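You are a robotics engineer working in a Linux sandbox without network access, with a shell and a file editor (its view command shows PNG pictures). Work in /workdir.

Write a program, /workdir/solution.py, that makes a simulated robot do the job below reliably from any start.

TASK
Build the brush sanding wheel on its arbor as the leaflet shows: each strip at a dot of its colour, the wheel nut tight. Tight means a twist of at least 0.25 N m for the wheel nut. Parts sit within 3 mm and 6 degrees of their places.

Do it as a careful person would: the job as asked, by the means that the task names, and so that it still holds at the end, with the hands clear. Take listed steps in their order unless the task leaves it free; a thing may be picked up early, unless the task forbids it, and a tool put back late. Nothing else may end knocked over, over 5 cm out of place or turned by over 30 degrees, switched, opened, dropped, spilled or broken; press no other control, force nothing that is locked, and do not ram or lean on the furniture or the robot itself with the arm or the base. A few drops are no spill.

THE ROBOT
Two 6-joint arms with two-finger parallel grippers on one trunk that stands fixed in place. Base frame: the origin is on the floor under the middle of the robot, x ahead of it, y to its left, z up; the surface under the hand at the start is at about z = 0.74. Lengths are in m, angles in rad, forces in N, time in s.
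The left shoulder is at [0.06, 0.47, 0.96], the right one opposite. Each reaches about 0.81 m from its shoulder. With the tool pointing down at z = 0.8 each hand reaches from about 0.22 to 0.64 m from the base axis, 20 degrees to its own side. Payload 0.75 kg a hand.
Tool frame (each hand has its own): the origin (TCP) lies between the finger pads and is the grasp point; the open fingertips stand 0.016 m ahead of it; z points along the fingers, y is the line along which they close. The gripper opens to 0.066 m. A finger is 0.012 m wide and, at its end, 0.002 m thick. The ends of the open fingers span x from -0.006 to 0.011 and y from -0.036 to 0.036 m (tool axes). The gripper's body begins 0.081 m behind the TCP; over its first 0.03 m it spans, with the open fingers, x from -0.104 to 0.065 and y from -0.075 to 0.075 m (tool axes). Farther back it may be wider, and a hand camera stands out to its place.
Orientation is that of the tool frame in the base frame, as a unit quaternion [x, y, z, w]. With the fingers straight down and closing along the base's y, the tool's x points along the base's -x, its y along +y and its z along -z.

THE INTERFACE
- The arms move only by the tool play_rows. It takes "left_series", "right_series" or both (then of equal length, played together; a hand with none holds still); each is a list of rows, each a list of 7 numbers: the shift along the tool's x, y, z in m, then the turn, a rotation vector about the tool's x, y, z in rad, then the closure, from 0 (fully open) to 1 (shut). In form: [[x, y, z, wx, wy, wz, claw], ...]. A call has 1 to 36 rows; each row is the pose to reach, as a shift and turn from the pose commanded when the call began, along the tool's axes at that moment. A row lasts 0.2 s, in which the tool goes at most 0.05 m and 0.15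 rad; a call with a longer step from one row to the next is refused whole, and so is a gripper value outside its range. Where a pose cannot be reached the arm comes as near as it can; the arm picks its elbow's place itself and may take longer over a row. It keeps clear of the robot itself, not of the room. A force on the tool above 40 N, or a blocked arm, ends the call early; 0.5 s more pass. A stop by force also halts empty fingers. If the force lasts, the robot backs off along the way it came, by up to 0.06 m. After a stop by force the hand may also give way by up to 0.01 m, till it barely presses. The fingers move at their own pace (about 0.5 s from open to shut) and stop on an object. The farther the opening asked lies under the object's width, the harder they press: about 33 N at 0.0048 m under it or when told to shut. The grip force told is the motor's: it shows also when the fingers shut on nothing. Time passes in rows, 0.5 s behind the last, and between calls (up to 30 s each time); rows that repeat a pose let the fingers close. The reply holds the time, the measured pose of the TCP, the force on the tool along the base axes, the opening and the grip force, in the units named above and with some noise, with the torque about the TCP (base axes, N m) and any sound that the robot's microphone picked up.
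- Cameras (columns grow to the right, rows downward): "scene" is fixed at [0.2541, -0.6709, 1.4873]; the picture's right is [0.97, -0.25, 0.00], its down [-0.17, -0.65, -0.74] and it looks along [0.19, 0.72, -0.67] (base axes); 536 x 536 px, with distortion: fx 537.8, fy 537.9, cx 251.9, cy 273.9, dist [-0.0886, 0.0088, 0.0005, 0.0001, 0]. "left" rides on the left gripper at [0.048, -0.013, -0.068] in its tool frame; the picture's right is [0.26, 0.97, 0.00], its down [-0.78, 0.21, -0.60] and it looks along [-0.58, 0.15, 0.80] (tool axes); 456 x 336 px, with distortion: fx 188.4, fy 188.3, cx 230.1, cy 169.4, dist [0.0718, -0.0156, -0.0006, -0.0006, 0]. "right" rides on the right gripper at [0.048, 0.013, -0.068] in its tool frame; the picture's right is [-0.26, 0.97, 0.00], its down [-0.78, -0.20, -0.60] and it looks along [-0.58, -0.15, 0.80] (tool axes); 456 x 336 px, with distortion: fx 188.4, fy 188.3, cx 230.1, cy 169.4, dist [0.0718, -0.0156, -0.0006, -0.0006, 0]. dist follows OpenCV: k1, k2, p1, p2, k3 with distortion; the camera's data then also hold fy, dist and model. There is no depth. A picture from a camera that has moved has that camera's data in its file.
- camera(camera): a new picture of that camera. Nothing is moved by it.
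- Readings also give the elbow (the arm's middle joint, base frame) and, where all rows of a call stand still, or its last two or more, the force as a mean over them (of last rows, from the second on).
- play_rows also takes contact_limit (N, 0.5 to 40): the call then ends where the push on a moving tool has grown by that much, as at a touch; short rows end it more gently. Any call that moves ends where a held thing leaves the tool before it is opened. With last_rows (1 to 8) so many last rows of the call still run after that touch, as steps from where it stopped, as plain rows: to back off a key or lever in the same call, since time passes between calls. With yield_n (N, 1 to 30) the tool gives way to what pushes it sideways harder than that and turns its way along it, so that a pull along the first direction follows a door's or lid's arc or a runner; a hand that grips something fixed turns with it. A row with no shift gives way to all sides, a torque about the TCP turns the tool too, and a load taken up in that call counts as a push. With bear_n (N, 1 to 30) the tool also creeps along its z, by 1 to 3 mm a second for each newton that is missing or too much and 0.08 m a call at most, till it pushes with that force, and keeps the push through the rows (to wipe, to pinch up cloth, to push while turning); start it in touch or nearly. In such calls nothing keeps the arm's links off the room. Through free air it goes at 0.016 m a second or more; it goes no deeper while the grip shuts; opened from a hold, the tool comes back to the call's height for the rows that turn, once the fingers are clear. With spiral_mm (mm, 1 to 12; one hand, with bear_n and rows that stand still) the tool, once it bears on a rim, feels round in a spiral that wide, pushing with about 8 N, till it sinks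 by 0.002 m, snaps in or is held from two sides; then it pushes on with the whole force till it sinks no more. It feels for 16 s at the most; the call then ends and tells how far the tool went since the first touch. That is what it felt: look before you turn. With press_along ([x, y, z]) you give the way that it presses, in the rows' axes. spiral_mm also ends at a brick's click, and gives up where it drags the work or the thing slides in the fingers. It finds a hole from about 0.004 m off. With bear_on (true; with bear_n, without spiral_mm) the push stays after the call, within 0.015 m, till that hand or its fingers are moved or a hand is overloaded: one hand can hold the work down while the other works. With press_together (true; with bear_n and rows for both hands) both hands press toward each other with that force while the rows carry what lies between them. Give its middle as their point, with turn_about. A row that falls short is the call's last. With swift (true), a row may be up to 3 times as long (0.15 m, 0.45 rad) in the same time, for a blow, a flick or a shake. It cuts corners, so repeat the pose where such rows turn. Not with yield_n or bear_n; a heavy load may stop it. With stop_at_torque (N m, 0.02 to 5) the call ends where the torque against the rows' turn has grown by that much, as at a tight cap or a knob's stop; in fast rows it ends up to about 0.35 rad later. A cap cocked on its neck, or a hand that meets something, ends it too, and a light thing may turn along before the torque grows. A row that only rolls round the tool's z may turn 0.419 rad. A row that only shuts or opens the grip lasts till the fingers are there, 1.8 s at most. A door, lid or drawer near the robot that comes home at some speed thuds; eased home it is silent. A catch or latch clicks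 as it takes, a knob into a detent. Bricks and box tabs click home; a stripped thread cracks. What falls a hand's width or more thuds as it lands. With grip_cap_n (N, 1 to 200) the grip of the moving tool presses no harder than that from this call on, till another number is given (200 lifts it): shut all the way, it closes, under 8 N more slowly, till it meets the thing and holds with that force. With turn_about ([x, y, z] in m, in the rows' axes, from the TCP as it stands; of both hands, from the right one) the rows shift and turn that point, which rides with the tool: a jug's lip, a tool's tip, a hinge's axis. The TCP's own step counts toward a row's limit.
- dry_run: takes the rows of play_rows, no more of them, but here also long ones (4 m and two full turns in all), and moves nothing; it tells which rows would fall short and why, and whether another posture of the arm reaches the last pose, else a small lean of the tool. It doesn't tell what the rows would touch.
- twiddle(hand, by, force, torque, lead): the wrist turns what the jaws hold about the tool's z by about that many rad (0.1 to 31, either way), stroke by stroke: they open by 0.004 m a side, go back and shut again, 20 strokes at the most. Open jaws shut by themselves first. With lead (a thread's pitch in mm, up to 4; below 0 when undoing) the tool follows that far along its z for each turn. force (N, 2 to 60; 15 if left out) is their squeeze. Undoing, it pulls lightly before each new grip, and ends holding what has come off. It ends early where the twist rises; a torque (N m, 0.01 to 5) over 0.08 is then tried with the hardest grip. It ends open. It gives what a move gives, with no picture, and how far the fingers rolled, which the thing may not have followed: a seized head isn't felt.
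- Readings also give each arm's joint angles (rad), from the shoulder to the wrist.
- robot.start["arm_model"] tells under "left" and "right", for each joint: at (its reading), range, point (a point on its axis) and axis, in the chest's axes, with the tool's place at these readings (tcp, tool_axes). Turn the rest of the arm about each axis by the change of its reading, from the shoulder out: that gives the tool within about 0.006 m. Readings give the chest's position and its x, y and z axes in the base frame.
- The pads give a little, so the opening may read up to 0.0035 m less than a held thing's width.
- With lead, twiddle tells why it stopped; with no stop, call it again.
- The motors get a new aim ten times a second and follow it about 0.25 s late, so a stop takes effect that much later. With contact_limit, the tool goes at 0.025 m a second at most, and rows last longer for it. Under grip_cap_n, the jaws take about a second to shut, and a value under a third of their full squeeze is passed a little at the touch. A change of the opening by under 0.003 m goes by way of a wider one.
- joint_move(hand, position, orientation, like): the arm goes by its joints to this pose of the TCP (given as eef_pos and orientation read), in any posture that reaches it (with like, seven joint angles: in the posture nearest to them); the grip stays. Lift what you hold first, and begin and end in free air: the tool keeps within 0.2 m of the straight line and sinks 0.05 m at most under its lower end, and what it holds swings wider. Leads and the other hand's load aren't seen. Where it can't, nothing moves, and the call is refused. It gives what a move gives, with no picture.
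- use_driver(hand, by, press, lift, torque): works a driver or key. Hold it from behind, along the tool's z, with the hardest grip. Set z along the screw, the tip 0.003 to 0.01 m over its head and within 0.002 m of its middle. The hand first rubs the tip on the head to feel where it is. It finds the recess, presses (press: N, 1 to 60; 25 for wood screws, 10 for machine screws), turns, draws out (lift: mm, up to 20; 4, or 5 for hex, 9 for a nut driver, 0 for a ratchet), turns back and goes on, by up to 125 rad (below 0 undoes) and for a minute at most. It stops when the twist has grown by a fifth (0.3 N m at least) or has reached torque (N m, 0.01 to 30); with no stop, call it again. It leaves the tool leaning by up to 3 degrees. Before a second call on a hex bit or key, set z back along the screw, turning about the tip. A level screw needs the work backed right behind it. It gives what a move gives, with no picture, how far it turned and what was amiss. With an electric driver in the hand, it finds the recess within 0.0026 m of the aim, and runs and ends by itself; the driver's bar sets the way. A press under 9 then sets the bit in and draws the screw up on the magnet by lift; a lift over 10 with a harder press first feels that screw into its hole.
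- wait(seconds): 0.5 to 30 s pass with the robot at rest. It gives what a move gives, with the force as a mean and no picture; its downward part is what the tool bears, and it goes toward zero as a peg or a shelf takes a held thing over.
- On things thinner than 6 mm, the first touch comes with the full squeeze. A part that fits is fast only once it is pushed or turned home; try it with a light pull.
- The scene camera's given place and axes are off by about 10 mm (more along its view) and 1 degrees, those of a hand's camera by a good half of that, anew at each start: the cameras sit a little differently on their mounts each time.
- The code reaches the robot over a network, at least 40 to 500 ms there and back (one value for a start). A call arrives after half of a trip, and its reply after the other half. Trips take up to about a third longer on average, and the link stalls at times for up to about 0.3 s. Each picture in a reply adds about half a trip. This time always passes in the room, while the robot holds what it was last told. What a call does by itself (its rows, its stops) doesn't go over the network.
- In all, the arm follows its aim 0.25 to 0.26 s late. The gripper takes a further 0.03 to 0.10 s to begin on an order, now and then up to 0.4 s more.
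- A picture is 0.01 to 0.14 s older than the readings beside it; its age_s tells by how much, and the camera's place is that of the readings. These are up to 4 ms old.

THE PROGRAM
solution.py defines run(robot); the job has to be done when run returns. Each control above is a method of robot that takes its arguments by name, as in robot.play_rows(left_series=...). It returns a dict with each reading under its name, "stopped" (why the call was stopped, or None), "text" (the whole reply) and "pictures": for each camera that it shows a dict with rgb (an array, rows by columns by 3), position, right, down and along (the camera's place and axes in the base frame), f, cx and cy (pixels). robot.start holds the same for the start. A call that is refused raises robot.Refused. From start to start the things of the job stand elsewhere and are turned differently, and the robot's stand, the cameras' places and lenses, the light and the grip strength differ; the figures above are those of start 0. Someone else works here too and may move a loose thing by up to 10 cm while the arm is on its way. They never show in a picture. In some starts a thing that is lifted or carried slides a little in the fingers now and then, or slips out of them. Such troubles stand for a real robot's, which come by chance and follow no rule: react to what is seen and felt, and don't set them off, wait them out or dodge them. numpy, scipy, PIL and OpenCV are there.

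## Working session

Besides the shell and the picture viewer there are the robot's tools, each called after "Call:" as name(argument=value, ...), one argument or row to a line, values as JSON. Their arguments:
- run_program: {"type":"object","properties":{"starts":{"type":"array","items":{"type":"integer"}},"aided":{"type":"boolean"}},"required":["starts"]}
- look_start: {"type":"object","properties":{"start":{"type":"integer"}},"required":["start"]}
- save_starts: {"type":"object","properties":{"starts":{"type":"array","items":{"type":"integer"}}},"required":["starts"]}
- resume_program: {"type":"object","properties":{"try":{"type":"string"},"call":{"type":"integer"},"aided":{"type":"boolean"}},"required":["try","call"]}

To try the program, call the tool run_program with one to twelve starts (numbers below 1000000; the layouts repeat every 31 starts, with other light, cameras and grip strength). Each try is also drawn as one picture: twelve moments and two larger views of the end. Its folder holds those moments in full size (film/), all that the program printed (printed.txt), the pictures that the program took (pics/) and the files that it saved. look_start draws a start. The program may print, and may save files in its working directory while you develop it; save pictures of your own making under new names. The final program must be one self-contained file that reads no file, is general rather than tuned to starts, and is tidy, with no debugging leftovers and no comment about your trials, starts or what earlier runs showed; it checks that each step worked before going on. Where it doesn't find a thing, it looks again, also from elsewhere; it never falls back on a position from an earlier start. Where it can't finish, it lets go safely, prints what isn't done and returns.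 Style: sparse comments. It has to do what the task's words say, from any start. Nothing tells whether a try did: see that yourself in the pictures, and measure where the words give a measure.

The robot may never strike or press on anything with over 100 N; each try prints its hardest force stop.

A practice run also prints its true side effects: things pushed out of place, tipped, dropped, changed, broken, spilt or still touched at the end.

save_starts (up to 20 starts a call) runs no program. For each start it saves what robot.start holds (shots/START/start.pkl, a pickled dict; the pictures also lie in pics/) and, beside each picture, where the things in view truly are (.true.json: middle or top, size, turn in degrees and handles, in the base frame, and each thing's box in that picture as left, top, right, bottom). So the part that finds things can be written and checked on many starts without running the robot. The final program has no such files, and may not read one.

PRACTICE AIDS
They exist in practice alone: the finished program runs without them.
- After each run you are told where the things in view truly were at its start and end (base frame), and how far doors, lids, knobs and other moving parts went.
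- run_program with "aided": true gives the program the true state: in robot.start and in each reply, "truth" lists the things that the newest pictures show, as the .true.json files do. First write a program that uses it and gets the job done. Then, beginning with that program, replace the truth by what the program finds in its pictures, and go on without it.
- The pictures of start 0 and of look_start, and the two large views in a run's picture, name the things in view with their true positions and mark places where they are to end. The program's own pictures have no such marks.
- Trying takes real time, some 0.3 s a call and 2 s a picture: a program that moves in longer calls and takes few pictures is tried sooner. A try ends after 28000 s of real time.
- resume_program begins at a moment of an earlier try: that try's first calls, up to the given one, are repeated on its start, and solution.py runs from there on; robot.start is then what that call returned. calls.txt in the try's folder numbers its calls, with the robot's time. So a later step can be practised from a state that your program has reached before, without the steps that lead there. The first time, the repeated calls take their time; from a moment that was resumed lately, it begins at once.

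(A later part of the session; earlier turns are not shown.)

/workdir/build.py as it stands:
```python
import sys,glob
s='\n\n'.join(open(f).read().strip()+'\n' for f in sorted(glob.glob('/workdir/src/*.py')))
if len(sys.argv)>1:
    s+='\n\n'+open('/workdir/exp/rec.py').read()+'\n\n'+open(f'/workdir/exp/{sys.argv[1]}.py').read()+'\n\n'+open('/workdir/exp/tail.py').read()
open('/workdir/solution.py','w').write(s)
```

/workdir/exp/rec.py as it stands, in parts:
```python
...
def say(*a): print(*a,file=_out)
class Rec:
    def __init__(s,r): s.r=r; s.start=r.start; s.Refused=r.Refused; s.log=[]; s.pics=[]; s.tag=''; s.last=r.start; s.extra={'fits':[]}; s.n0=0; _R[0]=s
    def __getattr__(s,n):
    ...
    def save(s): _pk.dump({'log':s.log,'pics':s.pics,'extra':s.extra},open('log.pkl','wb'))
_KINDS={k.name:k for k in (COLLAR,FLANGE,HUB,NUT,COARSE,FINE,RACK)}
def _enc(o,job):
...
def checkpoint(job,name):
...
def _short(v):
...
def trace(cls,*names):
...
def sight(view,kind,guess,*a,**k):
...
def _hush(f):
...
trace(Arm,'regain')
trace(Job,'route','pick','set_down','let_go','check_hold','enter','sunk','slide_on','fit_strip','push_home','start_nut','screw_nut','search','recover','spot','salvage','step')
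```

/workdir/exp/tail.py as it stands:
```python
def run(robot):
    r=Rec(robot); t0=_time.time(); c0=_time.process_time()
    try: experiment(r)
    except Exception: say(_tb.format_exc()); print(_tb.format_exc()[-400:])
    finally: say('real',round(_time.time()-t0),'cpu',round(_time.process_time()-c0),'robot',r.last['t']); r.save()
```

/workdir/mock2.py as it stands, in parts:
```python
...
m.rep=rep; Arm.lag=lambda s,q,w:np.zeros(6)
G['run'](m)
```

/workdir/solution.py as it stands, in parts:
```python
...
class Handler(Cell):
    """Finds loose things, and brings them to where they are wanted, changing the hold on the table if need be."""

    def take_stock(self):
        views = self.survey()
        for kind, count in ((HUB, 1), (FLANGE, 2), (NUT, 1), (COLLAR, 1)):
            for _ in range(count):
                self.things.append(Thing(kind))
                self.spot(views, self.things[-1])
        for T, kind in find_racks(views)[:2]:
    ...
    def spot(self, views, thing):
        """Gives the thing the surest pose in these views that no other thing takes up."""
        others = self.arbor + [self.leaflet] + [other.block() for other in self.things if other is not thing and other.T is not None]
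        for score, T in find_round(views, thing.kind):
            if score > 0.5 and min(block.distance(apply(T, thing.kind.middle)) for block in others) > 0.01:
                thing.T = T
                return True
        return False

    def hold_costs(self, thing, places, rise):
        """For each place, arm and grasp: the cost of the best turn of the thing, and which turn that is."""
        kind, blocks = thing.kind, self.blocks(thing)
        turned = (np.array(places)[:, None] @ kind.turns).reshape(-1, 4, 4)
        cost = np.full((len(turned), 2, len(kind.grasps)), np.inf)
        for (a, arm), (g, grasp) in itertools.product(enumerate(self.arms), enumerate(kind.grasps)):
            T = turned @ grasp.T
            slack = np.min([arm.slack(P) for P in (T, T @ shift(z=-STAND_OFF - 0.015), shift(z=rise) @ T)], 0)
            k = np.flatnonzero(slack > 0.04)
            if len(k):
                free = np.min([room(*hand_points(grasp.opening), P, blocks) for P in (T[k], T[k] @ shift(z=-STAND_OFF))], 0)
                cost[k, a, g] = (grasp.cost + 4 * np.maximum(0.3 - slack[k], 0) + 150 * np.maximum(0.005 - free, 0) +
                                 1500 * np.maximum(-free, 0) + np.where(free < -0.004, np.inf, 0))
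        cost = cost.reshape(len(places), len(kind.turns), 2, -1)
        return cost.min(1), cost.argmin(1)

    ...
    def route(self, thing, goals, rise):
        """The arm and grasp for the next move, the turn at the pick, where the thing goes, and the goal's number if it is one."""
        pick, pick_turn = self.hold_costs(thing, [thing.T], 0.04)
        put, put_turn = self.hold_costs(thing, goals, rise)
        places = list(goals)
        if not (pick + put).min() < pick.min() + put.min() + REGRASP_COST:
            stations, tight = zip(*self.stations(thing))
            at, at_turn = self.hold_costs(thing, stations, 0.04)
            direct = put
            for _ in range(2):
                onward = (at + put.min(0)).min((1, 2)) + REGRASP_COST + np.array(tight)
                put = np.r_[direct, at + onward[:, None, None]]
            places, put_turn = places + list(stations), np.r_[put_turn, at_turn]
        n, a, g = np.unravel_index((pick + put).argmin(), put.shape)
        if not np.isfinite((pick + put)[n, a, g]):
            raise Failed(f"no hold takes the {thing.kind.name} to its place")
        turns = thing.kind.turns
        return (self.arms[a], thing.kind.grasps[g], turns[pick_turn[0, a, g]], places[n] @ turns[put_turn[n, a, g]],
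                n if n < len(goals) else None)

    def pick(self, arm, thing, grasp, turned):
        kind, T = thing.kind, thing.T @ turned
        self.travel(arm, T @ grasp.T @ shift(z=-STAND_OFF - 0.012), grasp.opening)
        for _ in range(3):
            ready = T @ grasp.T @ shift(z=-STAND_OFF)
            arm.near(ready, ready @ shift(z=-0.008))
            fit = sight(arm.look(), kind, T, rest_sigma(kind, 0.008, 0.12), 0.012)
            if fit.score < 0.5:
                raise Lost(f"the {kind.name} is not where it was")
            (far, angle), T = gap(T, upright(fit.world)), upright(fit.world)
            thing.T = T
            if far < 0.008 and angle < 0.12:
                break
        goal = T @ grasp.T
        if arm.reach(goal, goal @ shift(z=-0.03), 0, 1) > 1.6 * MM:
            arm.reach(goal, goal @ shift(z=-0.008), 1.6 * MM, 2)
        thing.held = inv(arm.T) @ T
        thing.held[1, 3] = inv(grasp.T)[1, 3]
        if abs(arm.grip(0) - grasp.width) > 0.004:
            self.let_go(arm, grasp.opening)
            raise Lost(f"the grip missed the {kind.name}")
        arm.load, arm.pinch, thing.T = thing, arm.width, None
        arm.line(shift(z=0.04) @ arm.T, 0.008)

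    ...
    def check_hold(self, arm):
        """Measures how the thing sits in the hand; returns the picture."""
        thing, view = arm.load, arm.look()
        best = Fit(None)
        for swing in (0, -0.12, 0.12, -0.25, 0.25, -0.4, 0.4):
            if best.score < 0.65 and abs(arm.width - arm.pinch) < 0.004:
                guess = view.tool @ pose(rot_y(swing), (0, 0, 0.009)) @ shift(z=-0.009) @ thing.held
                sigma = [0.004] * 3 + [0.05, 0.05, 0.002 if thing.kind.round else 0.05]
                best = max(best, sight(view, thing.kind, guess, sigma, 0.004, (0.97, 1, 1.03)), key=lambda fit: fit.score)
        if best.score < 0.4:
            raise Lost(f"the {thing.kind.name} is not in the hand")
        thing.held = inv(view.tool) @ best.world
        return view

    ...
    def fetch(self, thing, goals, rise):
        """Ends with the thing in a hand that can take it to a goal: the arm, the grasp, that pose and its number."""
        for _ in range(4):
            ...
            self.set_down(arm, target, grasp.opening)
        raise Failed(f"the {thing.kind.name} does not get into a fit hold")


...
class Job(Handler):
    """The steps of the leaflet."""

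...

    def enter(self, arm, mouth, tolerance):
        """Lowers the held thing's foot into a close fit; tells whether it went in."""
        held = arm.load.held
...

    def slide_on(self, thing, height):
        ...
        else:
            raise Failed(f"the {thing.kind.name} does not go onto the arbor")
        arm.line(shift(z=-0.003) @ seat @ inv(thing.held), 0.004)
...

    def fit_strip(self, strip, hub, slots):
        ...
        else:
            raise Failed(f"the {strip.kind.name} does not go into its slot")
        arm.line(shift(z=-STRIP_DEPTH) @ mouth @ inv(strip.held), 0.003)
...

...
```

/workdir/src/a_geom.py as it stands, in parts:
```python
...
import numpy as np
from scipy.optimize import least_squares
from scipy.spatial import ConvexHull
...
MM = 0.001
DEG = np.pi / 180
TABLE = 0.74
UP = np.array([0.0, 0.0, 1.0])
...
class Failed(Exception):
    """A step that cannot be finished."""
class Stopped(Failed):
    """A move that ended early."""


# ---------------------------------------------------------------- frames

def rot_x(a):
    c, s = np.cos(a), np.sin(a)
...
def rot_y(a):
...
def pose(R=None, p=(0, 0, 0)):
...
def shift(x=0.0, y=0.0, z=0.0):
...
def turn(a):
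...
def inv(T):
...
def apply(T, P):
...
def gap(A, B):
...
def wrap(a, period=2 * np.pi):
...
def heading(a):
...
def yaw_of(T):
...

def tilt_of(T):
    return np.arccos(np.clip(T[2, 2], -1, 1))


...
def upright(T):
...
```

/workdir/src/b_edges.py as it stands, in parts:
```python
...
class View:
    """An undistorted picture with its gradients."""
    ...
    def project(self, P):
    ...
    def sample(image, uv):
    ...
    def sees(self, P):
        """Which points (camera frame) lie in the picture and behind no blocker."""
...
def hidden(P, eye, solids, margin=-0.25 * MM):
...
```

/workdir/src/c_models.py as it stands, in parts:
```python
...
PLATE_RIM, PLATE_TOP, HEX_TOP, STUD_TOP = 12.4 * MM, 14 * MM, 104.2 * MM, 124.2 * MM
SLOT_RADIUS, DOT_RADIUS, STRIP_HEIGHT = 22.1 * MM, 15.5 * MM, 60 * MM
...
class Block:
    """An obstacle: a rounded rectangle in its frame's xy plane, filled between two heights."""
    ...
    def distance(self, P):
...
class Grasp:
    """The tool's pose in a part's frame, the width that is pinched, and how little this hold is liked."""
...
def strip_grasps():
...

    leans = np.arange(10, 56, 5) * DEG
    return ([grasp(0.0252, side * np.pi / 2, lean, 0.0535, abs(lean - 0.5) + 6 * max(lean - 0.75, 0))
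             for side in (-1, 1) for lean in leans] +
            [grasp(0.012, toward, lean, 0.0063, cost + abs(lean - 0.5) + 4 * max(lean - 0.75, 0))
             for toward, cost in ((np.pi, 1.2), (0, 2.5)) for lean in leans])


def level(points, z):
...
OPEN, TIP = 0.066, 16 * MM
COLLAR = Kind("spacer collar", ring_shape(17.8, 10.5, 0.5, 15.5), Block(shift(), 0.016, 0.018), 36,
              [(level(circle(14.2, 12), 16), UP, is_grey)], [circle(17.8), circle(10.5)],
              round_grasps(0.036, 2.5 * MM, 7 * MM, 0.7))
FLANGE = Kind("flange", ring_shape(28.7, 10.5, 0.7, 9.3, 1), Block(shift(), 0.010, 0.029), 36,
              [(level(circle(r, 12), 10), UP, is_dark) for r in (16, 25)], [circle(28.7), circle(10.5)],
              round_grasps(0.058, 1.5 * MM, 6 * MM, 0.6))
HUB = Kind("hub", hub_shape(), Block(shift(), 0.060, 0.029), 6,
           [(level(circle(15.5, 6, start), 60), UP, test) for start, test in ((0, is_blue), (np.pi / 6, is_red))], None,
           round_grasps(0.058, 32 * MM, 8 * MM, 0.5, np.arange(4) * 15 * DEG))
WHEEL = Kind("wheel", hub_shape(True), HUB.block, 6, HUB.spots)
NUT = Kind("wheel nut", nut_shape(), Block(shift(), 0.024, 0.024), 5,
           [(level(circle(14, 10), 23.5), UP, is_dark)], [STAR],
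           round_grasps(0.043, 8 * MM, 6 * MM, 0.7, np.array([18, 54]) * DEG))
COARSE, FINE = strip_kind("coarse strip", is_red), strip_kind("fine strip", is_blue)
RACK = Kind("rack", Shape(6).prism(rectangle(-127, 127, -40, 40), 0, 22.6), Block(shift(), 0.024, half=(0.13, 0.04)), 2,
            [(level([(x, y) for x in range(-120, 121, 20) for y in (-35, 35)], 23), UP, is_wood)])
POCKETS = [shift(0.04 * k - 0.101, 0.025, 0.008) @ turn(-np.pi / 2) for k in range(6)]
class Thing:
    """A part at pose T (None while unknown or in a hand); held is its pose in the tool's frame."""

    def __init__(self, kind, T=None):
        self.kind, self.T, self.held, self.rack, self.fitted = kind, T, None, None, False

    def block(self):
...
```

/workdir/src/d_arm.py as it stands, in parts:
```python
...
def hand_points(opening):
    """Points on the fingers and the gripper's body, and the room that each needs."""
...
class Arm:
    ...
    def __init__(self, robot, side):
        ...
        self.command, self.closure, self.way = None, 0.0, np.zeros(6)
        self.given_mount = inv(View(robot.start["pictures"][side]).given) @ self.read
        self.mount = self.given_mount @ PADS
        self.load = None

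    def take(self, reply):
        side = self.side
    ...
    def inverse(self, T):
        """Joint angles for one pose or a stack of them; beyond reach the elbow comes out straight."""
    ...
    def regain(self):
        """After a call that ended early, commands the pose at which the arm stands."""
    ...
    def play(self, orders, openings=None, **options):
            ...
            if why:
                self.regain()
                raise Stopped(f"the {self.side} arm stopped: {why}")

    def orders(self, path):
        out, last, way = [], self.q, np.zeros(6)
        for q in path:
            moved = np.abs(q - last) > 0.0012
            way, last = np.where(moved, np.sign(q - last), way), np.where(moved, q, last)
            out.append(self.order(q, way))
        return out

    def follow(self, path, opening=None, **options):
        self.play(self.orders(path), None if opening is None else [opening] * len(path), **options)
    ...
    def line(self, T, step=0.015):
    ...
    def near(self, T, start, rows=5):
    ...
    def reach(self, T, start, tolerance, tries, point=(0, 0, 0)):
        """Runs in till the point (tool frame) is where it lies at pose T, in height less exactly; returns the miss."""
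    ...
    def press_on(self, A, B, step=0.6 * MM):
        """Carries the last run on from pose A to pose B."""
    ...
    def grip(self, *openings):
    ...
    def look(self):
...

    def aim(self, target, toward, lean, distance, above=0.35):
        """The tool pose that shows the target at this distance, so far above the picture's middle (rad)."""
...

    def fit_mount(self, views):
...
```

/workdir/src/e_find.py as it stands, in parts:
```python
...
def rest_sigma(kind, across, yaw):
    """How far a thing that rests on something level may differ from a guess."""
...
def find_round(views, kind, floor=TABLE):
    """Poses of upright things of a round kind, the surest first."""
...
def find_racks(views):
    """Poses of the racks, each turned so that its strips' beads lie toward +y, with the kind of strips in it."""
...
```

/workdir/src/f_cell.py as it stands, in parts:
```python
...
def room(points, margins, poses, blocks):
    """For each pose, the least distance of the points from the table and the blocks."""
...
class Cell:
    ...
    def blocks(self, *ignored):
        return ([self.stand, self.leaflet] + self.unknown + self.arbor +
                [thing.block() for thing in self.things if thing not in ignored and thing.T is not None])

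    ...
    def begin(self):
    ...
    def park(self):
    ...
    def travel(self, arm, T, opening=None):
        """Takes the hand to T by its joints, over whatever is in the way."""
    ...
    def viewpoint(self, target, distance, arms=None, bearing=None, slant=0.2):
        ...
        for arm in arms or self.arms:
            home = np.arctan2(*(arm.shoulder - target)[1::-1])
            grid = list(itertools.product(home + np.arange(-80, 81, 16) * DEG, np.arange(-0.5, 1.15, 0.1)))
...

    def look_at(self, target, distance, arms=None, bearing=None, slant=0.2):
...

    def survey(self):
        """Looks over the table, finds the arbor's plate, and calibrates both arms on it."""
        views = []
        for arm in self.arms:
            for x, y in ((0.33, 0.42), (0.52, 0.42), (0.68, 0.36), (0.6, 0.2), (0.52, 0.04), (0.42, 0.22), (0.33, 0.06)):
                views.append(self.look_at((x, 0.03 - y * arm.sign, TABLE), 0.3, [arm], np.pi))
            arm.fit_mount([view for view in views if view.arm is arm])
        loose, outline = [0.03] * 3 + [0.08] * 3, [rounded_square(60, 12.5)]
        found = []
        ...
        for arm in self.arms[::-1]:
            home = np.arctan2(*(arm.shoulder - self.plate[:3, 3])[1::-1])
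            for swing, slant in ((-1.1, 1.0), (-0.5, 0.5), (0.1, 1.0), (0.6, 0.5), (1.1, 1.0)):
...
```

```bash
cd /workdir && python3 - <<'E'
def sub(f,a,b):
    s=open(f).read(); assert a in s,(f,a); open(f,'w').write(s.replace(a,b))
sub('src/a_geom.py','''    """A move that ended early."""
''','''    """A move that ended early."""


class Lost(Failed):
    """A thing that is not where it was taken to be."""
''')
sub('src/a_geom.py','from scipy.optimize import least_squares','from scipy.optimize import least_squares, linear_sum_assignment')
sub('src/a_geom.py','''def tilt_of(T):''','''def bearing_of(v):
    return np.arctan2(v[1], v[0])


def tilt_of(T):''')
sub('src/d_arm.py','''            if why:
                self.regain()
                raise Stopped(f"the {self.side} arm stopped: {why}")
''','''            if why:
                self.regain()
            if self.load and (self.width < 0.4 * self.pinch or "left the tool" in (why or "")):
                raise Lost(f"the {self.release().kind.name} slipped out of the fingers")
            if why:
                raise Stopped(f"the {self.side} arm {why}")

    def release(self):
        thing, self.load = self.load, None
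        thing.T = self.T @ thing.held
        return thing
''')
sub('src/d_arm.py','        self.load = None\n\n    def take','        self.load, self.pinch = None, 0.0\n\n    def take')
sub('src/c_models.py','abs(lean - 0.5) + 6 * max(lean - 0.75, 0))','abs(lean - 0.5) + 3 * max(lean - 0.75, 0))')
sub('src/c_models.py','((np.pi, 1.2), (0, 2.5))','((np.pi, 2.6), (0, 3.5))')
sub('src/c_models.py','''        self.kind, self.T, self.held, self.rack, self.fitted = kind, T, None, None, False
''','''        self.kind, self.T, self.held = kind, T, None
        self.last_place, self.rack, self.goal, self.fitted = None, None, None, False

    def lose(self):
        if self.T is not None:
            self.last_place, self.T = self.T[:3, 3], None
''')
sub('src/c_models.py','''"""A part at pose T (None while unknown or in a hand); held is its pose in the tool's frame."""''','''"""A part at pose T (None while unknown or in a hand); held is its pose in the tool's frame, goal where it is headed."""''')
sub('src/f_cell.py','home = np.arctan2(*(arm.shoulder - target)[1::-1])','home = bearing_of(arm.shoulder - target)')
sub('src/f_cell.py','home = np.arctan2(*(arm.shoulder - self.plate[:3, 3])[1::-1])','home = bearing_of(arm.shoulder - self.plate[:3, 3])')
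sub('src/f_cell.py','''    def survey(self):
        """Looks over the table, finds the arbor's plate, and calibrates both arms on it."""
        views = []
        for arm in self.arms:
            for x, y in ((0.33, 0.42), (0.52, 0.42), (0.68, 0.36), (0.6, 0.2), (0.52, 0.04), (0.42, 0.22), (0.33, 0.06)):
                views.append(self.look_at((x, 0.03 - y * arm.sign, TABLE), 0.3, [arm], np.pi))
            arm.fit_mount([view for view in views if view.arm is arm])
''','''    def overview(self, distance=0.3, slant=0.2):
        spots = (0.33, 0.42), (0.52, 0.42), (0.68, 0.36), (0.6, 0.2), (0.52, 0.04), (0.42, 0.22), (0.33, 0.06)
        return [self.look_at((x, 0.03 - y * arm.sign, TABLE), distance, [arm], np.pi, slant)
                for arm in self.arms for x, y in spots]

    def survey(self):
        """Looks over the table, finds the arbor's plate, and calibrates both arms on it."""
        views = self.overview()
        for arm in self.arms:
            arm.fit_mount([view for view in views if view.arm is arm])
''')
E
cat > src/g_handle.py <<'E'
# ---------------------------------------------------------------- finding and handling loose things

STAND_OFF = 0.04
REGRASP_COST = 2.0


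class Handler(Cell):
    """Finds loose things, and brings them to where they are wanted, changing the hold on the table if need be."""

    def take_stock(self):
        views = self.survey()
        self.things = [Thing(kind) for kind in (HUB, FLANGE, FLANGE, NUT, COLLAR)]
        for thing in self.things:
            self.spot(views, thing)
        racks = find_racks(views)[:2]
        if len({kind for _, kind in racks}) < 2:
            racks = find_racks(views + self.overview(0.24, 0.6))[:2]
        if len({kind for _, kind in racks}) < 2:
            raise Failed("the racks of strips are not found")
        for T, kind in racks:
            rack = Thing(RACK, T)
            self.things.append(rack)
            for pocket in POCKETS:
                self.things.append(Thing(kind, T @ pocket))
                self.things[-1].rack = rack
        self.unknown = []

    def loose(self, *kinds):
        return [thing for thing in self.things if thing.kind in kinds and not thing.fitted]

    def spot(self, views, thing):
        """Gives the thing the surest pose in these views that no other thing takes up."""
        others = self.blocks(thing, *self.unknown)
        for score, T in find_round(views, thing.kind):
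            if score > 0.5 and min(block.distance(apply(T, thing.kind.middle)) for block in others) > 0.004:
                thing.T = T
                return True
        return False

    def search(self, thing):
        """Looks for a thing round its last place, then all over the table."""
        views = []
        self.unknown = [Block(shift(z=TABLE), 0.075, half=(2, 2))]
        try:
            if thing.last_place is not None:
                place = np.r_[thing.last_place[:2], TABLE]
                for bearing, slant in ((np.pi, 0.2), (np.pi / 2, 0.6), (-np.pi / 2, 0.6)):
                    views.append(self.look_at(place, 0.25, None, bearing, slant))
            if not (views and self.spot(views, thing)) and not self.spot(views + self.overview(0.26, 0.4), thing):
                raise Failed(f"the {thing.kind.name} is not found")
        finally:
            self.unknown = []

    def hold_costs(self, thing, places, rise, grasps=None, ignored=()):
        """For each place, arm and grasp: the cost of the best turn of the thing, and which turn that is."""
        kind, blocks, grasps = thing.kind, self.blocks(thing, *ignored), grasps or thing.kind.grasps
        turned = (np.array(places)[:, None] @ kind.turns).reshape(-1, 4, 4)
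        cost = np.full((len(turned), 2, len(grasps)), np.inf)
        for (a, arm), (g, grasp) in itertools.product(enumerate(self.arms), enumerate(grasps)):
            T = turned @ grasp.T
            slack = np.min([arm.slack(P) for P in (T, T @ shift(z=-STAND_OFF - 0.015), shift(z=rise) @ T)], 0)
            k = np.flatnonzero(slack > 0.04)
            if len(k):
                free = np.min([room(*hand_points(grasp.opening), P, blocks) for P in (T[k], T[k] @ shift(z=-STAND_OFF))], 0)
                cost[k, a, g] = (grasp.cost + 4 * np.maximum(0.3 - slack[k], 0) + 150 * np.maximum(0.005 - free, 0) +
                                 1500 * np.maximum(-free, 0) + np.where(free < -0.004, np.inf, 0))
        cost = cost.reshape(len(places), len(kind.turns), 2, -1)
        return cost.min(1), cost.argmin(1)

    def stations(self, thing, shunned=()):
        """Free places on the table at which the thing may be stood, and how tight each is."""
        spots = np.array([(x, y, TABLE) for x in np.arange(0.33, 0.5, 0.02) for y in np.arange(-0.3, 0.33, 0.02)])
        free = np.min([block.distance(spots + 0.005 * UP) for block in self.blocks(thing) + list(shunned)], 0)
        chosen = []
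        for k in np.argsort(-np.minimum(free, 0.075) + 0.02 * np.abs(spots[:, 1]) + 0.05 * np.abs(spots[:, 0] - 0.37)):
            if len(chosen) < 8 and all(np.linalg.norm(spots[k] - spots[j]) > 0.07 for j in chosen):
                chosen.append(k)
        yaws = np.arange(0, 359 / len(thing.kind.turns), 15) * DEG
        return ([shift(*spots[k]) @ turn(yaw) @ shift(-thing.kind.middle[0]) for k in chosen for yaw in yaws],
                np.repeat(np.where(free[chosen] > 0.04, 40 * np.maximum(0.075 - free[chosen], 0), np.inf), len(yaws)))

    def route(self, thing, goals, rise):
        """The next move: its cost, arm and grasp, the turn at the pick, where the thing goes, and the goal's number if it is one."""
        pick, pick_turn = self.hold_costs(thing, [thing.T], 0.04)
        put, put_turn = self.hold_costs(thing, goals, rise)
        places = list(goals)
        if not (pick + put).min() < pick.min() + put.min() + REGRASP_COST:
            stations, tight = self.stations(thing)
            at, at_turn = self.hold_costs(thing, stations, 0.04)
            direct = put
            for _ in range(2):
                onward = (at + put.min(0)).min((1, 2)) + REGRASP_COST + tight
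                put = np.r_[direct, at + onward[:, None, None]]
            places, put_turn = places + stations, np.r_[put_turn, at_turn]
        n, a, g = np.unravel_index((pick + put).argmin(), put.shape)
        turns = thing.kind.turns
        return ((pick + put)[n, a, g], self.arms[a], thing.kind.grasps[g], turns[pick_turn[0, a, g]],
                places[n] @ turns[put_turn[n, a, g]], n if n < len(goals) else None)

    def make_room(self, thing):
        """Stands a part aside that keeps the hands from this thing."""
        hard = self.hold_costs(thing, [thing.T], 0.04)[0].min()
        options = [(self.hold_costs(thing, [thing.T], 0.04, ignored=[other])[0].min(), k, other)
                   for k, other in enumerate(self.loose(COLLAR, FLANGE, HUB, NUT, COARSE, FINE))
                   if other is not thing and other.T is not None and gap(other.T, thing.T)[0] < 0.2]
        for cost, _, other in sorted(options):
            if cost < hard - 2 * REGRASP_COST:
                stations, tight = self.stations(other, [Block(upright(thing.T), 0.1, 0.12)])
                places = [place for place, cost in zip(stations, tight) if cost <= tight.min() + 0.5]
                cost, arm, grasp, turned, target, _ = self.route(other, places, 0.04)
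                if np.isfinite(cost):
                    self.pick(arm, other, grasp, turned)
                    self.set_down(arm, target, grasp.opening)
                    return True
        return False

    def pick(self, arm, thing, grasp, turned):
        kind, T = thing.kind, thing.T @ turned
        self.travel(arm, T @ grasp.T @ shift(z=-STAND_OFF - 0.012), grasp.opening)
        for _ in range(3):
            ready = T @ grasp.T @ shift(z=-STAND_OFF)
            arm.near(ready, ready @ shift(z=-0.008))
            fit = sight(arm.look(), kind, T, rest_sigma(kind, 0.008, 0.12), 0.012)
            if fit.score < 0.5:
                thing.lose()
                raise Lost(f"the {kind.name} is not where it was")
            (far, angle), T = gap(T, upright(fit.world)), upright(fit.world)
            thing.T = T
            if far < 0.008 and angle < 0.12:
                break
        goal = T @ grasp.T
        if arm.reach(goal, goal @ shift(z=-0.03), 0, 1) > 1.6 * MM:
            arm.reach(goal, goal @ shift(z=-0.008), 1.6 * MM, 2)
        thing.held = inv(arm.T) @ T
        thing.held[1, 3] = inv(grasp.T)[1, 3]
        if abs(arm.grip(0) - grasp.width) > 0.004:
            self.let_go(arm, grasp.opening)
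            thing.lose()
            raise Lost(f"the grip missed the {kind.name}")
        arm.load, arm.pinch, thing.T, thing.rack = thing, arm.width, None, None
        arm.line(shift(z=0.04) @ arm.T, 0.008)

    def let_go(self, arm, opening):
        width = arm.width
        if arm.load:
            arm.release()
        arm.grip(*(min(width + more, opening) for more in (0.004, 0.008)), opening)
        arm.line(arm.T @ shift(z=-STAND_OFF), 0.01)

    def check_hold(self, arm):
        """Measures how the thing sits in the hand; returns the picture."""
        thing, view = arm.load, arm.look()
        edge_on = arm.pinch < 0.012
        sigma = np.array([0.004] * 3 + [0.05, 0.05, 0.002 if thing.kind.round else 0.05]) * (0.25 if edge_on else 1)
        best = sight(view, thing.kind, view.tool @ thing.held, sigma, 0.002 if edge_on else 0.004)
        to_beat = best.score + 0.12
        for swing in () if edge_on or best.score > 0.65 else (0, -0.12, 0.12, -0.25, 0.25, -0.4, 0.4):
            guess = view.tool @ pose(rot_y(swing), (0, 0, 0.009)) @ shift(z=-0.009) @ thing.held
            fit = sight(view, thing.kind, guess, sigma, 0.008, (0.95, 1, 1.05))
            if fit.score > max(best.score, to_beat):
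                best = fit
        if best.score < (0.25 if edge_on else 0.4):
            raise Lost(f"the {thing.kind.name} sits askew in the hand")
        thing.held = inv(view.tool) @ best.world
        return view

    def carry(self, arm, T):
        """Takes the held thing to pose T, coming down on it."""
        goal = T @ inv(arm.load.held)
        if gap(arm.T, goal)[0] > 0.02:
            self.travel(arm, shift(z=0.012) @ goal)
        arm.near(goal, shift(z=0.006) @ goal)

    def set_down(self, arm, T, opening, look=True):
        thing = arm.load
        self.carry(arm, shift(z=0.012) @ T)
        if look:
            self.check_hold(arm)
        goal = T @ inv(thing.held)
        arm.reach(shift(z=0.003) @ goal, shift(z=0.009) @ goal, 2 * MM, 2)
        arm.press_on(shift(z=0.003) @ goal, shift(z=-0.004) @ goal)
        self.let_go(arm, opening)
        thing.T = shift(z=TABLE - thing.T[2, 3]) @ upright(thing.T)

    def put_aside(self, arm):
        """Stands whatever the hand holds on the table."""
        thing, grasp = arm.load, Grasp(UP, 0, 0, arm.pinch)
        grasp.T = inv(thing.held)
        foot = (arm.T @ thing.held)[:3, 3]
        arm.line(shift(z=np.clip(TABLE + STUD_TOP + 0.01 - foot[2], 0.01, 0.12)) @ arm.T, 0.005)
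        stations, tight = self.stations(thing)
        cost, best_turn = (a[:, self.arms.index(arm), 0] for a in self.hold_costs(thing, stations, 0.04, [grasp]))
        n = (cost + tight).argmin()
        if not np.isfinite(cost[n]):
            raise Failed(f"there is no place to put the {thing.kind.name} down")
        self.set_down(arm, stations[n] @ thing.kind.turns[best_turn[n]], grasp.opening, look=False)
        thing.lose()

    def fetch(self, thing, goals, rise):
        """Ends with the thing in a hand that can take it to a goal: the arm, the grasp, and that pose."""
        for _ in range(6):
            cost, arm, grasp, turned, target, number = self.route(thing, goals, rise)
            if self.hold_costs(thing, [thing.T], 0.04)[0].min() > 5 and self.make_room(thing):
                continue
            if not np.isfinite(cost):
                raise Failed(f"no hold takes the {thing.kind.name} to its place")
            self.pick(arm, thing, grasp, turned)
            if number is not None:
                return arm, grasp, target
            self.set_down(arm, target, grasp.opening)
        raise Failed(f"the {thing.kind.name} does not get into a fit hold")
E
cat > src/h_job.py <<'E'
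# ---------------------------------------------------------------- the job

STRIP_DEPTH = 0.025
PITCH, TIGHT = 1.5 * MM, 0.45
PECKS = np.array([(0, 0), (0, 0), (1, 0), (-1, 0), (0, 1), (0, -1)])


class Job(Handler):
    """The steps of the leaflet."""

    def __init__(self, robot):
        super().__init__(robot)
        self.stack = PLATE_TOP

    def attempt(self, thing, put, is_home):
        """Fits one part, and starts over after whatever goes wrong."""
        for _ in range(8):
            try:
                self.free_hands()
                if thing.goal is None or not is_home(thing):
                    thing.goal = None
                    if thing.T is None:
                        self.search(thing)
                    put(thing)
                    if not is_home(thing):
                        thing.lose()
                        raise Lost(f"the {thing.kind.name} is not in its place")
                thing.T, thing.fitted = thing.goal, True
                return
            except Failed as trouble:
                print(f"Trying again: {trouble}.")
                thing.lose()
        raise Failed(f"the {thing.kind.name} could not be fitted")

    def free_hands(self):
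        for arm in self.arms:
            if arm.load:
                self.put_aside(arm)

    def sunk(self, arm, mouth):
        return mouth[2, 3] - (arm.T @ arm.load.held)[2, 3]

    def enter(self, arm, mouth, tolerance, depth=0.005):
        """Lowers the held thing's foot into a close fit; tells whether it went in."""
        held = arm.load.held
        goal = mouth @ inv(held)
        arm.reach(shift(z=0.004) @ goal, shift(z=0.01) @ goal, tolerance, 4, held[:3, 3])
        arm.press_on(shift(z=0.004) @ goal, shift(z=-0.008) @ goal)
        if self.sunk(arm, mouth) < depth:
            arm.press_on(shift(z=-0.008) @ goal, shift(z=-0.014) @ goal)
        return self.sunk(arm, mouth) >= depth

    def close_look(self, arm, target, bearing=None):
        """A picture from where the hand is, if that shows the target well, else from a better place."""
        if arm and arm.shows(target, arm.T) and bearing is None:
            return arm.look()
        return self.look_at(target, 0.15, None, bearing, 0.7)

    # ---- collar, flanges and hub

    def slide_on(self, thing):
        seat = self.plate @ shift(z=self.stack)
        arm, grasp, seat = self.fetch(thing, [seat], STUD_TOP - self.stack + 0.025)
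        mouth = shift(z=HEX_TOP - self.stack) @ seat
        self.carry(arm, shift(z=STUD_TOP - HEX_TOP + 0.008) @ mouth)
        thing.goal = seat
        for peck in PECKS:
            self.check_hold(arm)
            arm.line(shift(z=0.012) @ mouth @ inv(thing.held), 0.004)
            if self.enter(arm, mouth @ shift(*peck * 1.2 * MM), 0.9 * MM, min(0.005, 0.55 * (HEX_TOP - self.stack))):
                break
            self.carry(arm, shift(z=0.008) @ mouth)
        else:
            raise Failed(f"the {thing.kind.name} does not go onto the arbor")
        arm.line(shift(z=-0.004) @ seat @ inv(thing.held), 0.004)
        if self.sunk(arm, seat) < -0.004:
            raise Failed(f"the {thing.kind.name} sticks on the arbor")
        self.let_go(arm, grasp.opening)

    def is_seated(self, thing):
        """Whether the ring or hub is seen on top of the stack."""
        top = thing.goal[:3, 3] + thing.kind.block.top * UP
        for bearing in (None, 0.75 * np.pi, 1.25 * np.pi):
            fit = sight(self.close_look(self.working, top, bearing), thing.kind, thing.goal, [0.003] * 3 + [0.02] * 3, 0.004)
            if fit.score > 0.45 and gap(fit.world, thing.goal)[0] < 0.003:
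                return True
        return False

    def stack_up(self, kind):
        things = self.loose(kind)
        thing = min(things, key=lambda t: np.inf if t.T is None else self.hold_costs(t, [t.T], 0.04)[0].min())
        self.attempt(thing, self.slide_on, self.is_seated)
        self.stack += kind.block.top
        return thing

    # ---- strips

    def see_wheel(self, view, hub, guess=None):
        """The hub's pose as this picture has it, or None."""
        if view.arm.load:
            view.blockers.append((view.arm.mount @ view.arm.load.held, view.arm.load.kind.shape.solids))
        if guess is None:
            fit = sight(view, WHEEL, hub.T, [0.003, 0.003, 0.002, 0.015, 0.015, 0.04], 0.003)
        else:
            fit = sight(view, WHEEL, guess, [0.0007] * 3 + [0.005, 0.005, 0.015])
        return fit.world if fit.score > 0.6 else guess

    def wheel_from_above(self, arm, hub, mouth):
        """With the strip held over the wheel, backs off till the hub's top is well in view, and sights it."""
        top, over = apply(hub.T, [0, 0, STRIP_HEIGHT]), shift(z=0.032) @ mouth
        back = heading(bearing_of(-(over @ inv(arm.load.held))[:3, 2]))
        for far in np.arange(0, 0.08, 0.01):
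            if arm.shows(top, shift(*far * back) @ over @ inv(arm.load.held), 60):
                break
        self.carry(arm, shift(*far * back) @ over)
        wheel = self.see_wheel(self.check_hold(arm), hub)
        if wheel is None:
            raise Failed("the hub is not seen on the arbor")
        arm.line(over @ inv(arm.load.held), 0.008)
        return wheel

    def is_caught(self, arm, T):
        """A light pull away from the hub tells a strip in its slot from one beside it."""
        goal = T @ inv(arm.load.held)
        before = arm.T @ arm.load.held
        arm.line(shift(*0.008 * T[:3, 0]) @ goal, 0.001)
        moved = (arm.T @ arm.load.held - before)[:3, 3] @ T[:3, 0]
        arm.line(goal, 0.002)
        return moved < 0.0045

    def slot_in(self, strip, hub, slot):
        place = turn(slot * np.pi / 6) @ shift(SLOT_RADIUS, 0, STRIP_HEIGHT)
        arm, grasp, _ = self.fetch(strip, [hub.T @ place @ shift(z=-STRIP_DEPTH)], STRIP_DEPTH + 0.045)
        strip.goal = hub.T @ place @ shift(z=-STRIP_HEIGHT)
        for n, peck in enumerate(PECKS):
            if n % 2 == 0:
                wheel = self.wheel_from_above(arm, hub, hub.T @ place)
                arm.line(shift(z=0.015) @ wheel @ place @ inv(strip.held), 0.004)
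            self.carry(arm, shift(z=0.008) @ wheel @ place)
            wheel = self.see_wheel(self.check_hold(arm), hub, wheel)
            if self.enter(arm, wheel @ place @ shift(*peck * MM), 0.7 * MM):
                deep = wheel @ place @ shift(z=-STRIP_DEPTH)
                arm.line(deep @ inv(strip.held), 0.003)
                if self.sunk(arm, deep) > -0.01 and self.is_caught(arm, deep):
                    self.let_go(arm, grasp.opening)
                    return
            arm.line(shift(z=0.012) @ wheel @ place @ inv(strip.held), 0.004)
        raise Failed(f"the {strip.kind.name} does not go into its slot")

    def slot_state(self, strip, hub):
        """Whether the strip's colour shows in its slot, and whether it shows beside it, as when the strip stands proud."""
        colour = strip.kind.spots[0][2]
        place = turn(np.round(yaw_of(inv(hub.T) @ strip.goal) / (np.pi / 6)) * np.pi / 6) @ shift(SLOT_RADIUS, 0, STRIP_HEIGHT)
        points = apply(place, level([(0, -1), (0, 1), (-0.8, 0), (1, 0), (0, 5.7), (0, -5.7), (5, 4.8), (5, -4.8)], 0) * MM)
        for swing in (None, 1, -1, 0.5, -0.5):
            bearing = None if swing is None else np.pi + wrap(yaw_of(strip.goal) + np.pi / 2, np.pi) * swing
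            view = self.close_look(self.working, apply(hub.T, points[0]), bearing)
            wheel = self.see_wheel(view, hub)
            if wheel is not None:
                P, eye = apply(inv(view.T) @ wheel, points), (inv(wheel) @ view.T)[:3, 3]
                slant = apply(inv(place), eye)
                if view.sees(P).all() and not hidden(points, eye, WHEEL.shape.solids).any() and abs(slant[1]) > 0.25 * slant[2]:
                    shows = colour(view.sample(view.soft, view.project(P)) / view.white)
                    return shows[:4].sum() >= 3, shows[4:].sum() >= 1
        raise Failed("a slot of the hub cannot be seen")

    def push_home(self, strip):
        """Presses a strip that stands proud down with the shut fingertips."""
        touches = [Grasp(np.array([0.012, 0, STRIP_HEIGHT + 0.002]), toward, lean, 0.0)
                   for toward in np.arange(0, 360, 30) * DEG for lean in np.arange(15, 50, 10) * DEG]
        cost = self.hold_costs(strip, [strip.goal], 0.06, touches)[0][0]
        a, g = np.unravel_index(cost.argmin(), cost.shape)
        if not np.isfinite(cost[a, g]):
            raise Failed("no finger gets to the strip")
        arm, goal = self.arms[a], strip.goal @ touches[g].T
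        self.travel(arm, shift(z=0.055) @ goal, 0.001)
        arm.line(shift(z=-0.008) @ goal, 0.002)
        arm.line(shift(z=0.03) @ goal)
        arm.grip(OPEN)

    def is_slotted(self, strip, hub):
        for _ in range(3):
            filled, proud = self.slot_state(strip, hub)
            if not (filled and proud):
                return filled
            self.push_home(strip)
        raise Failed(f"a {strip.kind.name} sticks in its slot")

    def next_strip(self, kind, hub, slots):
        """The strip and slot to do next, paired so that few strips need a change of hold."""
        strips = [strip for strip in self.loose(kind) if strip.T is not None]
        if not strips:
            return self.loose(kind)[0], slots[0]
        places = [hub.T @ turn(slot * np.pi / 6) @ shift(SLOT_RADIUS, 0, STRIP_HEIGHT - STRIP_DEPTH) for slot in slots]
        put = self.hold_costs(strips[0], places, STRIP_DEPTH + 0.045)[0].clip(0, 50)
        pick = np.array([self.hold_costs(strip, [strip.T], 0.04)[0] for strip in strips]).clip(0, 50)
        cost = np.minimum((pick + put).min((2, 3)), pick.min((2, 3)) + put.min((1, 2)) + 1.5 * REGRASP_COST)
        i, j = min(zip(*linear_sum_assignment(cost)), key=lambda pair: pick[pair[0]].min() + 3 * strips[pair[0]].T[0, 3])
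        return strips[i], slots[j]

    def fill(self, kind, hub, slots):
        while slots:
            strip, slot = self.next_strip(kind, hub, slots)
            self.attempt(strip, lambda s: self.slot_in(s, hub, slot), lambda s: self.is_slotted(s, hub))
            slots.remove(slot)

    # ---- the nut

    def sweep(self, arm, hold):
        """The widest span of turns about the arbor, first and last going clockwise, that the hand can make in this hold."""
        axis = shift(*self.plate[:3, 3])
        turns = bearing_of(arm.shoulder - axis[:3, 3]) - bearing_of(-hold[:3, 2]) + np.arange(-72, 73, 2) * DEG
        poses = np.array([axis @ turn(a) @ hold for a in turns])
        ok = (arm.slack(poses) > 0.06) & (arm.slack(shift(z=0.02) @ poses) > 0.04)
        ok &= room(*hand_points(OPEN), poses, [self.leaflet]) > 0.01
        spans = [list(group) for good, group in itertools.groupby(range(len(turns)), ok.__getitem__) if good]
        span = max(spans, key=len, default=[len(turns) // 2])
        return turns[span[-1]], turns[span[0]]

    def swing(self, arm, hold, first, last, step, sink=0.0, **options):
        turns = np.linspace(0, 1, int(abs(first - last) / step) + 2)[1:]
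        axis = shift(*self.plate[:3, 3])
        arm.follow(list(arm.inverse(np.array([axis @ shift(z=-sink * t) @ turn(first + (last - first) * t) @ hold for t in turns]))),
                   **options)

    def stroke(self, arm, hold, first, last):
        """Turns the pinched nut clockwise; tells whether the twist stopped it."""
        try:
            self.swing(arm, hold, first, last, 0.075, (first - last) / (2 * np.pi) * PITCH, stop_at_torque=TIGHT)
        except Stopped as stop:
            if "torque" not in str(stop):
                raise
            return True
        return False

    def start_nut(self, nut):
        top = shift(*self.plate[:3, 3]) @ shift(z=STUD_TOP)
        arm, _, _ = self.fetch(nut, [top, top @ turn(18 * DEG)], 0.025)
        first, last = self.sweep(arm, shift(z=STUD_TOP) @ inv(nut.held))
        mouth = top @ turn(first)
        self.carry(arm, shift(z=0.008) @ mouth)
        self.check_hold(arm)
        nut.goal = shift(*self.plate[:3, 3]) @ shift(z=self.stack)
        goal = mouth @ inv(nut.held)
        arm.reach(shift(z=0.004) @ goal, shift(z=0.01) @ goal, 0.7 * MM, 5, nut.held[:3, 3])
        arm.press_on(shift(z=0.004) @ goal, shift(z=-0.008) @ goal)
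        self.stroke(arm, shift(z=STUD_TOP - 0.008) @ inv(nut.held), first, last)
        self.let_go(arm, OPEN)

    def nut_height(self, view, height):
        """How high the nut's foot stands on the stud, or None if the nut is not seen there."""
        axis = shift(*self.plate[:3, 3])
        fits = [sight(view, NUT, axis @ shift(z=height) @ turn(a * DEG), [0.002, 0.002, 0.003, 0.03, 0.03, 0.15], 0.003)
                for a in range(0, 72, 18)]
        fit = max(fits, key=lambda fit: fit.score)
        off = (inv(axis) @ fit.world)[:3, 3]
        return off[2] if fit.score > 0.42 and np.hypot(*off[:2]) < 0.003 else None

    def screw_down(self, nut):
        """Turns a nut that sits on the stud till it is tight; tells whether it was there and went down."""
        heights = [self.nut_height(self.close_look(self.working, nut.goal[:3, 3] + 0.025 * UP, bearing), guess)
                   for bearing, guess in ((None, STUD_TOP - 0.004), (np.pi, self.stack + 0.003))]
        if heights == [None, None]:
            return False
        height = next(h for h in heights if h is not None)
        pinches = [Grasp(np.array([-0.006, 0, 0.011]), 0, lean * DEG, 0.043).T for lean in (30, 35, 40, 45)]
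        arm, pinch = max(itertools.product(self.arms, pinches), key=lambda o: -np.diff(self.sweep(o[0], shift(z=height) @ o[1]))[0])
        first, last = self.sweep(arm, shift(z=height) @ pinch)
        last = max(last, first - 2.5)
        start = shift(*self.plate[:3, 3]) @ shift(z=height) @ turn(first) @ pinch
        self.travel(arm, start @ shift(z=-STAND_OFF), OPEN)
        arm.line(start, 0.005)
        stops, mark, turned = 0, height, 0.0
        while stops < 2 and turned < 6 * np.pi:
            hold = shift(z=height) @ pinch
            if not 0.038 < arm.grip(0) < 0.05:
                self.let_go(arm, OPEN)
                raise Lost("the grip missed the nut")
            stopped = self.stroke(arm, shift(z=-0.003) @ hold, first, last)
            arm.grip(0.05, OPEN)
            now = first - wrap(first - bearing_of(-arm.T[:3, 2]) - 1) - 1
            self.swing(arm, hold, now, first, 0.12)
            seen = self.nut_height(arm.look(), height)
            height = height if seen is None else (height + 2 * seen) / 3
            stops = stops + 1 if stopped and height < self.stack + 1.5 * MM else 0
            mark, turned = (height, 0.0) if height < mark - MM else (mark, turned + first - last)
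        arm.line(arm.T @ shift(z=-STAND_OFF), 0.01)
        if stops < 2:
            raise Failed("the wheel nut does not run down the thread" if height > self.stack + 1.5 * MM else
                         "the wheel nut does not get tight")
        return True

    def build(self):
        self.begin()
        self.take_stock()
        self.stack_up(COLLAR)
        self.stack_up(FLANGE)
        hub = self.stack_up(HUB)
        hub.T = self.plate @ shift(z=self.stack - STRIP_HEIGHT)
        self.fill(COARSE, hub, [1, 3, 5, 7, 9, 11])
        self.fill(FINE, hub, [0, 2, 4, 6, 8, 10])
        self.stack_up(FLANGE)
        self.attempt(self.loose(NUT)[0], self.start_nut, self.screw_down)
        self.park()
E
python3 - <<'E'
def sub(f,a,b):
    s=open(f).read(); assert a in s,(f,a); open(f,'w').write(s.replace(a,b))
sub('/workdir/src/d_arm.py','''    def aim(self''','''    def shows(self, point, T, margin=25):
        """Whether the point would lie well inside the picture, ahead of the fingers, with the tool at T."""
        P = apply(self.mount @ inv(T), point)
        u, v = P[:2] / max(P[2], 1e-3) * self.lens[0] + self.lens[1]
        return 0.04 < P[2] < 0.2 and margin < v < self.lens[1][1] and margin < u < 2 * self.lens[1][0] - margin

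    def aim(self''')
sub('/workdir/src/d_arm.py','''        self.given_mount = inv(View(robot.start["pictures"][side]).given) @ self.read
''','''        view = View(robot.start["pictures"][side])
        self.lens, self.given_mount = (view.f, view.c), inv(view.given) @ self.read
''')
sub('/workdir/src/f_cell.py','''        return ([self.stand, self.leaflet] + self.unknown + self.arbor +''','''        return ([self.stand, self.leaflet] + [block for block in self.unknown if block not in ignored] + self.arbor +''')
sub('/workdir/exp/rec.py',"trace(Job,'route','pick','set_down','let_go','check_hold','enter','sunk','slide_on','fit_strip','push_home','start_nut','screw_nut','search','recover','spot','salvage','step')",
"""trace(Job,'attempt','route','pick','set_down','check_hold','enter','sunk','slide_on','slot_in','is_caught','slot_state','is_seated','push_home','start_nut','screw_down','stroke','search','spot','put_aside','make_room','nut_height')
_att=Job.attempt
def _a(s,t,*a):
    _att(s,t,*a); checkpoint(s,t.kind.name[0]+str(sum(x.fitted for x in s.things)))
Job.attempt=_a
_ts=Job.take_stock
def _t(s):
    _ts(s); checkpoint(s,'stock')
    for t in s.things:
        if t.rack is None: say(t.kind.name,_short(t.T))
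    say('plate',_short(s.plate),[a.offsets*1000 for a in s.arms])
Job.take_stock=_t
Job.nut_height=_hush(Job.nut_height)
print=lambda *a: say('PRINT',*a)""")
sub('/workdir/exp/rec.py',"s.extra={'fits':[]}","s.extra={'fits':[],'start':r.start}")
sub('/workdir/exp/rec.py',"for k in (COLLAR,FLANGE,HUB,NUT,COARSE,FINE,RACK)}","for k in (COLLAR,FLANGE,HUB,NUT,COARSE,FINE,RACK,WHEEL)}")
sub('/workdir/exp/tail.py',"print(_tb.format_exc()[-400:])","__import__('builtins').print(_tb.format_exc()[-100:])")
E
echo 'def experiment(r): Job(r).build()' > exp/full.py; python3 build.py full
cat >> mock2.py <<'E'
E
sed -i "s/^G\['run'\](m)/Job.slot_state=lambda s,a,b:(True,False); Job.is_caught=lambda s,a,b:True; G['run'](m)/" mock2.py; time python3 mock2.py 14; grep -E '= \(|rror|!|PRINT|line [0-9]' /tmp/x_start14/out.txt | cut -c1-150 | tail -40
```

```text
Traceback (most recent call last):
  File "solution.py", line 1783, in run
    try: experiment(r)
         ~~~~~~~~~~^^^
  File "solution.py", line 1778, in experiment
    def experiment(r): Job(r).build()
                       ~~~~~~~~~~~~^^
  File "solution.py", line 1654, in build
    self.take_stock()
    ~~~~~~~~~~~~~~~^^
  File "solution.py", line 1769, in _t
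    _ts(s); checkpoint(s,'stock')
    ~~~^^^
  File "solution.py", line 1160, in take_stock
    self.spot(views, thing)
    ~~~~~~~~~^^^^^^^^^^^^^^
  File "solution.py", line 1728, in g
    r=_R[0]; old=r.tag; r.tag=n; say(' '*_depth[0]+f'>{n}',*map(_short,a),f"@{r.n0+len(r.log)} t{r.last['t']:.0f}"); _depth[0]+=1
                                 ~~~^^^^^^^^^^^^^^^^^^^^^^^^^^^^^^^^^^^^^^^^^^^^^^^^^^^^^^^^^^^^^^^^^^^^^^^^^^^^^^^
  File "solution.py", line 1669, in say
    def say(*a): print(*a,file=_out)
                 ~~~~~^^^^^^^^^^^^^^
TypeError: <lambda>() got an unexpected keyword argument 'file'

During handling of the above exception, another exception occurred:

Traceback (most recent call last):
  File "solution.py", line 1784, in run
    except Exception: say(_tb.format_exc()); __import__('builtins').print(_tb.format_exc()[-100:])
                      ~~~^^^^^^^^^^^^^^^^^^
  File "solution.py", line 1669, in say
    def say(*a): print(*a,file=_out)
                 ~~~~~^^^^^^^^^^^^^^
TypeError: <lambda>() got an unexpected keyword argument 'file'

During handling of the above exception, another exception occurred:

Traceback (most recent call last):
  File "/workdir/mock2.py", line 28, in <module>
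    Job.slot_state=lambda s,a,b:(True,False); Job.is_caught=lambda s,a,b:True; G['run'](m)
                                                                               ~~~~~~~~^^^
  File "solution.py", line 1785, in run
    finally: say('real',round(_time.time()-t0),'cpu',round(_time.process_time()-c0),'robot',r.last['t']); r.save()
             ~~~^^^^^^^^^^^^^^^^^^^^^^^^^^^^^^^^^^^^^^^^^^^^^^^^^^^^^^^^^^^^^^^^^^^^^^^^^^^^^^^^^^^^^^^^
  File "solution.py", line 1669, in say
    def say(*a): print(*a,file=_out)
                 ~~~~~^^^^^^^^^^^^^^
TypeError: <lambda>() got an unexpected keyword argument 'file'

real	0m8.909s
user	0m8.842s
sys	0m0.192s
```

```bash
cd /workdir && sed -i "s/^def say(\*a): print(\*a,file=_out)/def say(*a): _out.write(' '.join(map(str,a))+'\\\\n')/" exp/rec.py && python3 build.py full && time python3 mock2.py 14; grep -E '= \(|rror|!|PRINT|line [0-9]' /tmp/x_start14/out.txt | cut -c1-120 | tail -40
```

```text
 Failed(f"the {thing.kind.name} could not be fitted")
sol.Failed: the wheel nut could not be fitted

   = (2.869 left g(-90,50) [0.0 0.0 0.0 0] [532.9 10.8 815.4 -90] 0)
   = (3.428 left g(-90,25) [0.0 0.0 0.0 0] [370.0 25.2 740.0 -90] None)
   = (1.3 right g(-90,45) [0.0 0.0 0.0 0] [552.0 21.9 815.4 -30] 0)
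   = (0.3141 left g(-90,30) [0.0 0.0 0.0 0] [513.7 21.8 815.4 -150] 0)
   = (2.986 right g(-90,10) [0.0 0.0 0.0 0] [370.0 25.2 740.0 -90] None)
   = (0.2548 left g(-90,30) [0.0 0.0 0.0 0] [510.7 32.9 815.4 -180] 0)
   = (1.239 right g(-90,40) [0.0 0.0 0.0 0] [543.9 13.8 815.4 -60] 0)
   = (2.876 right g(-90,15) [0.0 0.0 0.0 0] [344.8 0.0 740.0 0] None)
   = (0.2548 left g(89,30) [0.0 0.0 0.0 0] [543.8 52.1 815.4 60] 0)
   = (2.9 right g(-90,15) [0.0 0.0 0.0 0] [370.0 25.2 740.0 -90] None)
   = (0.4238 left g(-90,35) [0.0 0.0 0.0 0] [521.8 13.8 815.4 -120] 0)
   = (3.481 right g(-90,20) [0.0 0.0 0.0 0] [344.8 0.0 740.0 0] None)
   = (1.104 left g(89,35) [0.0 0.0 0.0 0] [521.7 52.0 815.4 120] 0)
   = (5.609 right g(-90,20) [0.0 0.0 0.0 0] [344.8 0.0 740.0 0] None)
   = (3.307 left g(89,55) [0.0 0.0 0.0 0] [554.9 33.0 815.4 0] 0)
   = (1.205 left g(0,35) [0.0 0.0 0.0 110] [532.8 32.9 840.4 130] 0)
   = (0.1038 right g(17,40) [0.0 0.0 0.0 -144] [532.8 32.9 864.6 -144] 0)
  ! Failed the wheel nut does not run down the thread
PRINT Trying again: the wheel nut does not run down the thread.
  ! Failed the wheel nut does not run down the thread
PRINT Trying again: the wheel nut does not run down the thread.
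  ! Failed the wheel nut does not run down the thread
PRINT Trying again: the wheel nut does not run down the thread.
  ! Failed the wheel nut does not run down the thread
PRINT Trying again: the wheel nut does not run down the thread.
  ! Failed the wheel nut does not run down the thread
PRINT Trying again: the wheel nut does not run down the thread.
  ! Failed the wheel nut does not run down the thread
PRINT Trying again: the wheel nut does not run down the thread.
  ! Failed the wheel nut does not run down the thread
PRINT Trying again: the wheel nut does not run down the thread.
  ! Failed the wheel nut does not run down the thread
PRINT Trying again: the wheel nut does not run down the thread.
 ! Failed the wheel nut could not be fitted
  File "solution.py", line 1783, in run
  File "solution.py", line 1778, in experiment
  File "solution.py", line 1662, in build
  File "solution.py", line 1765, in _a
  File "solution.py", line 1730, in g
  File "solution.py", line 1392, in attempt
real	1m12.959s
user	1m12.315s
sys	0m0.523s
```

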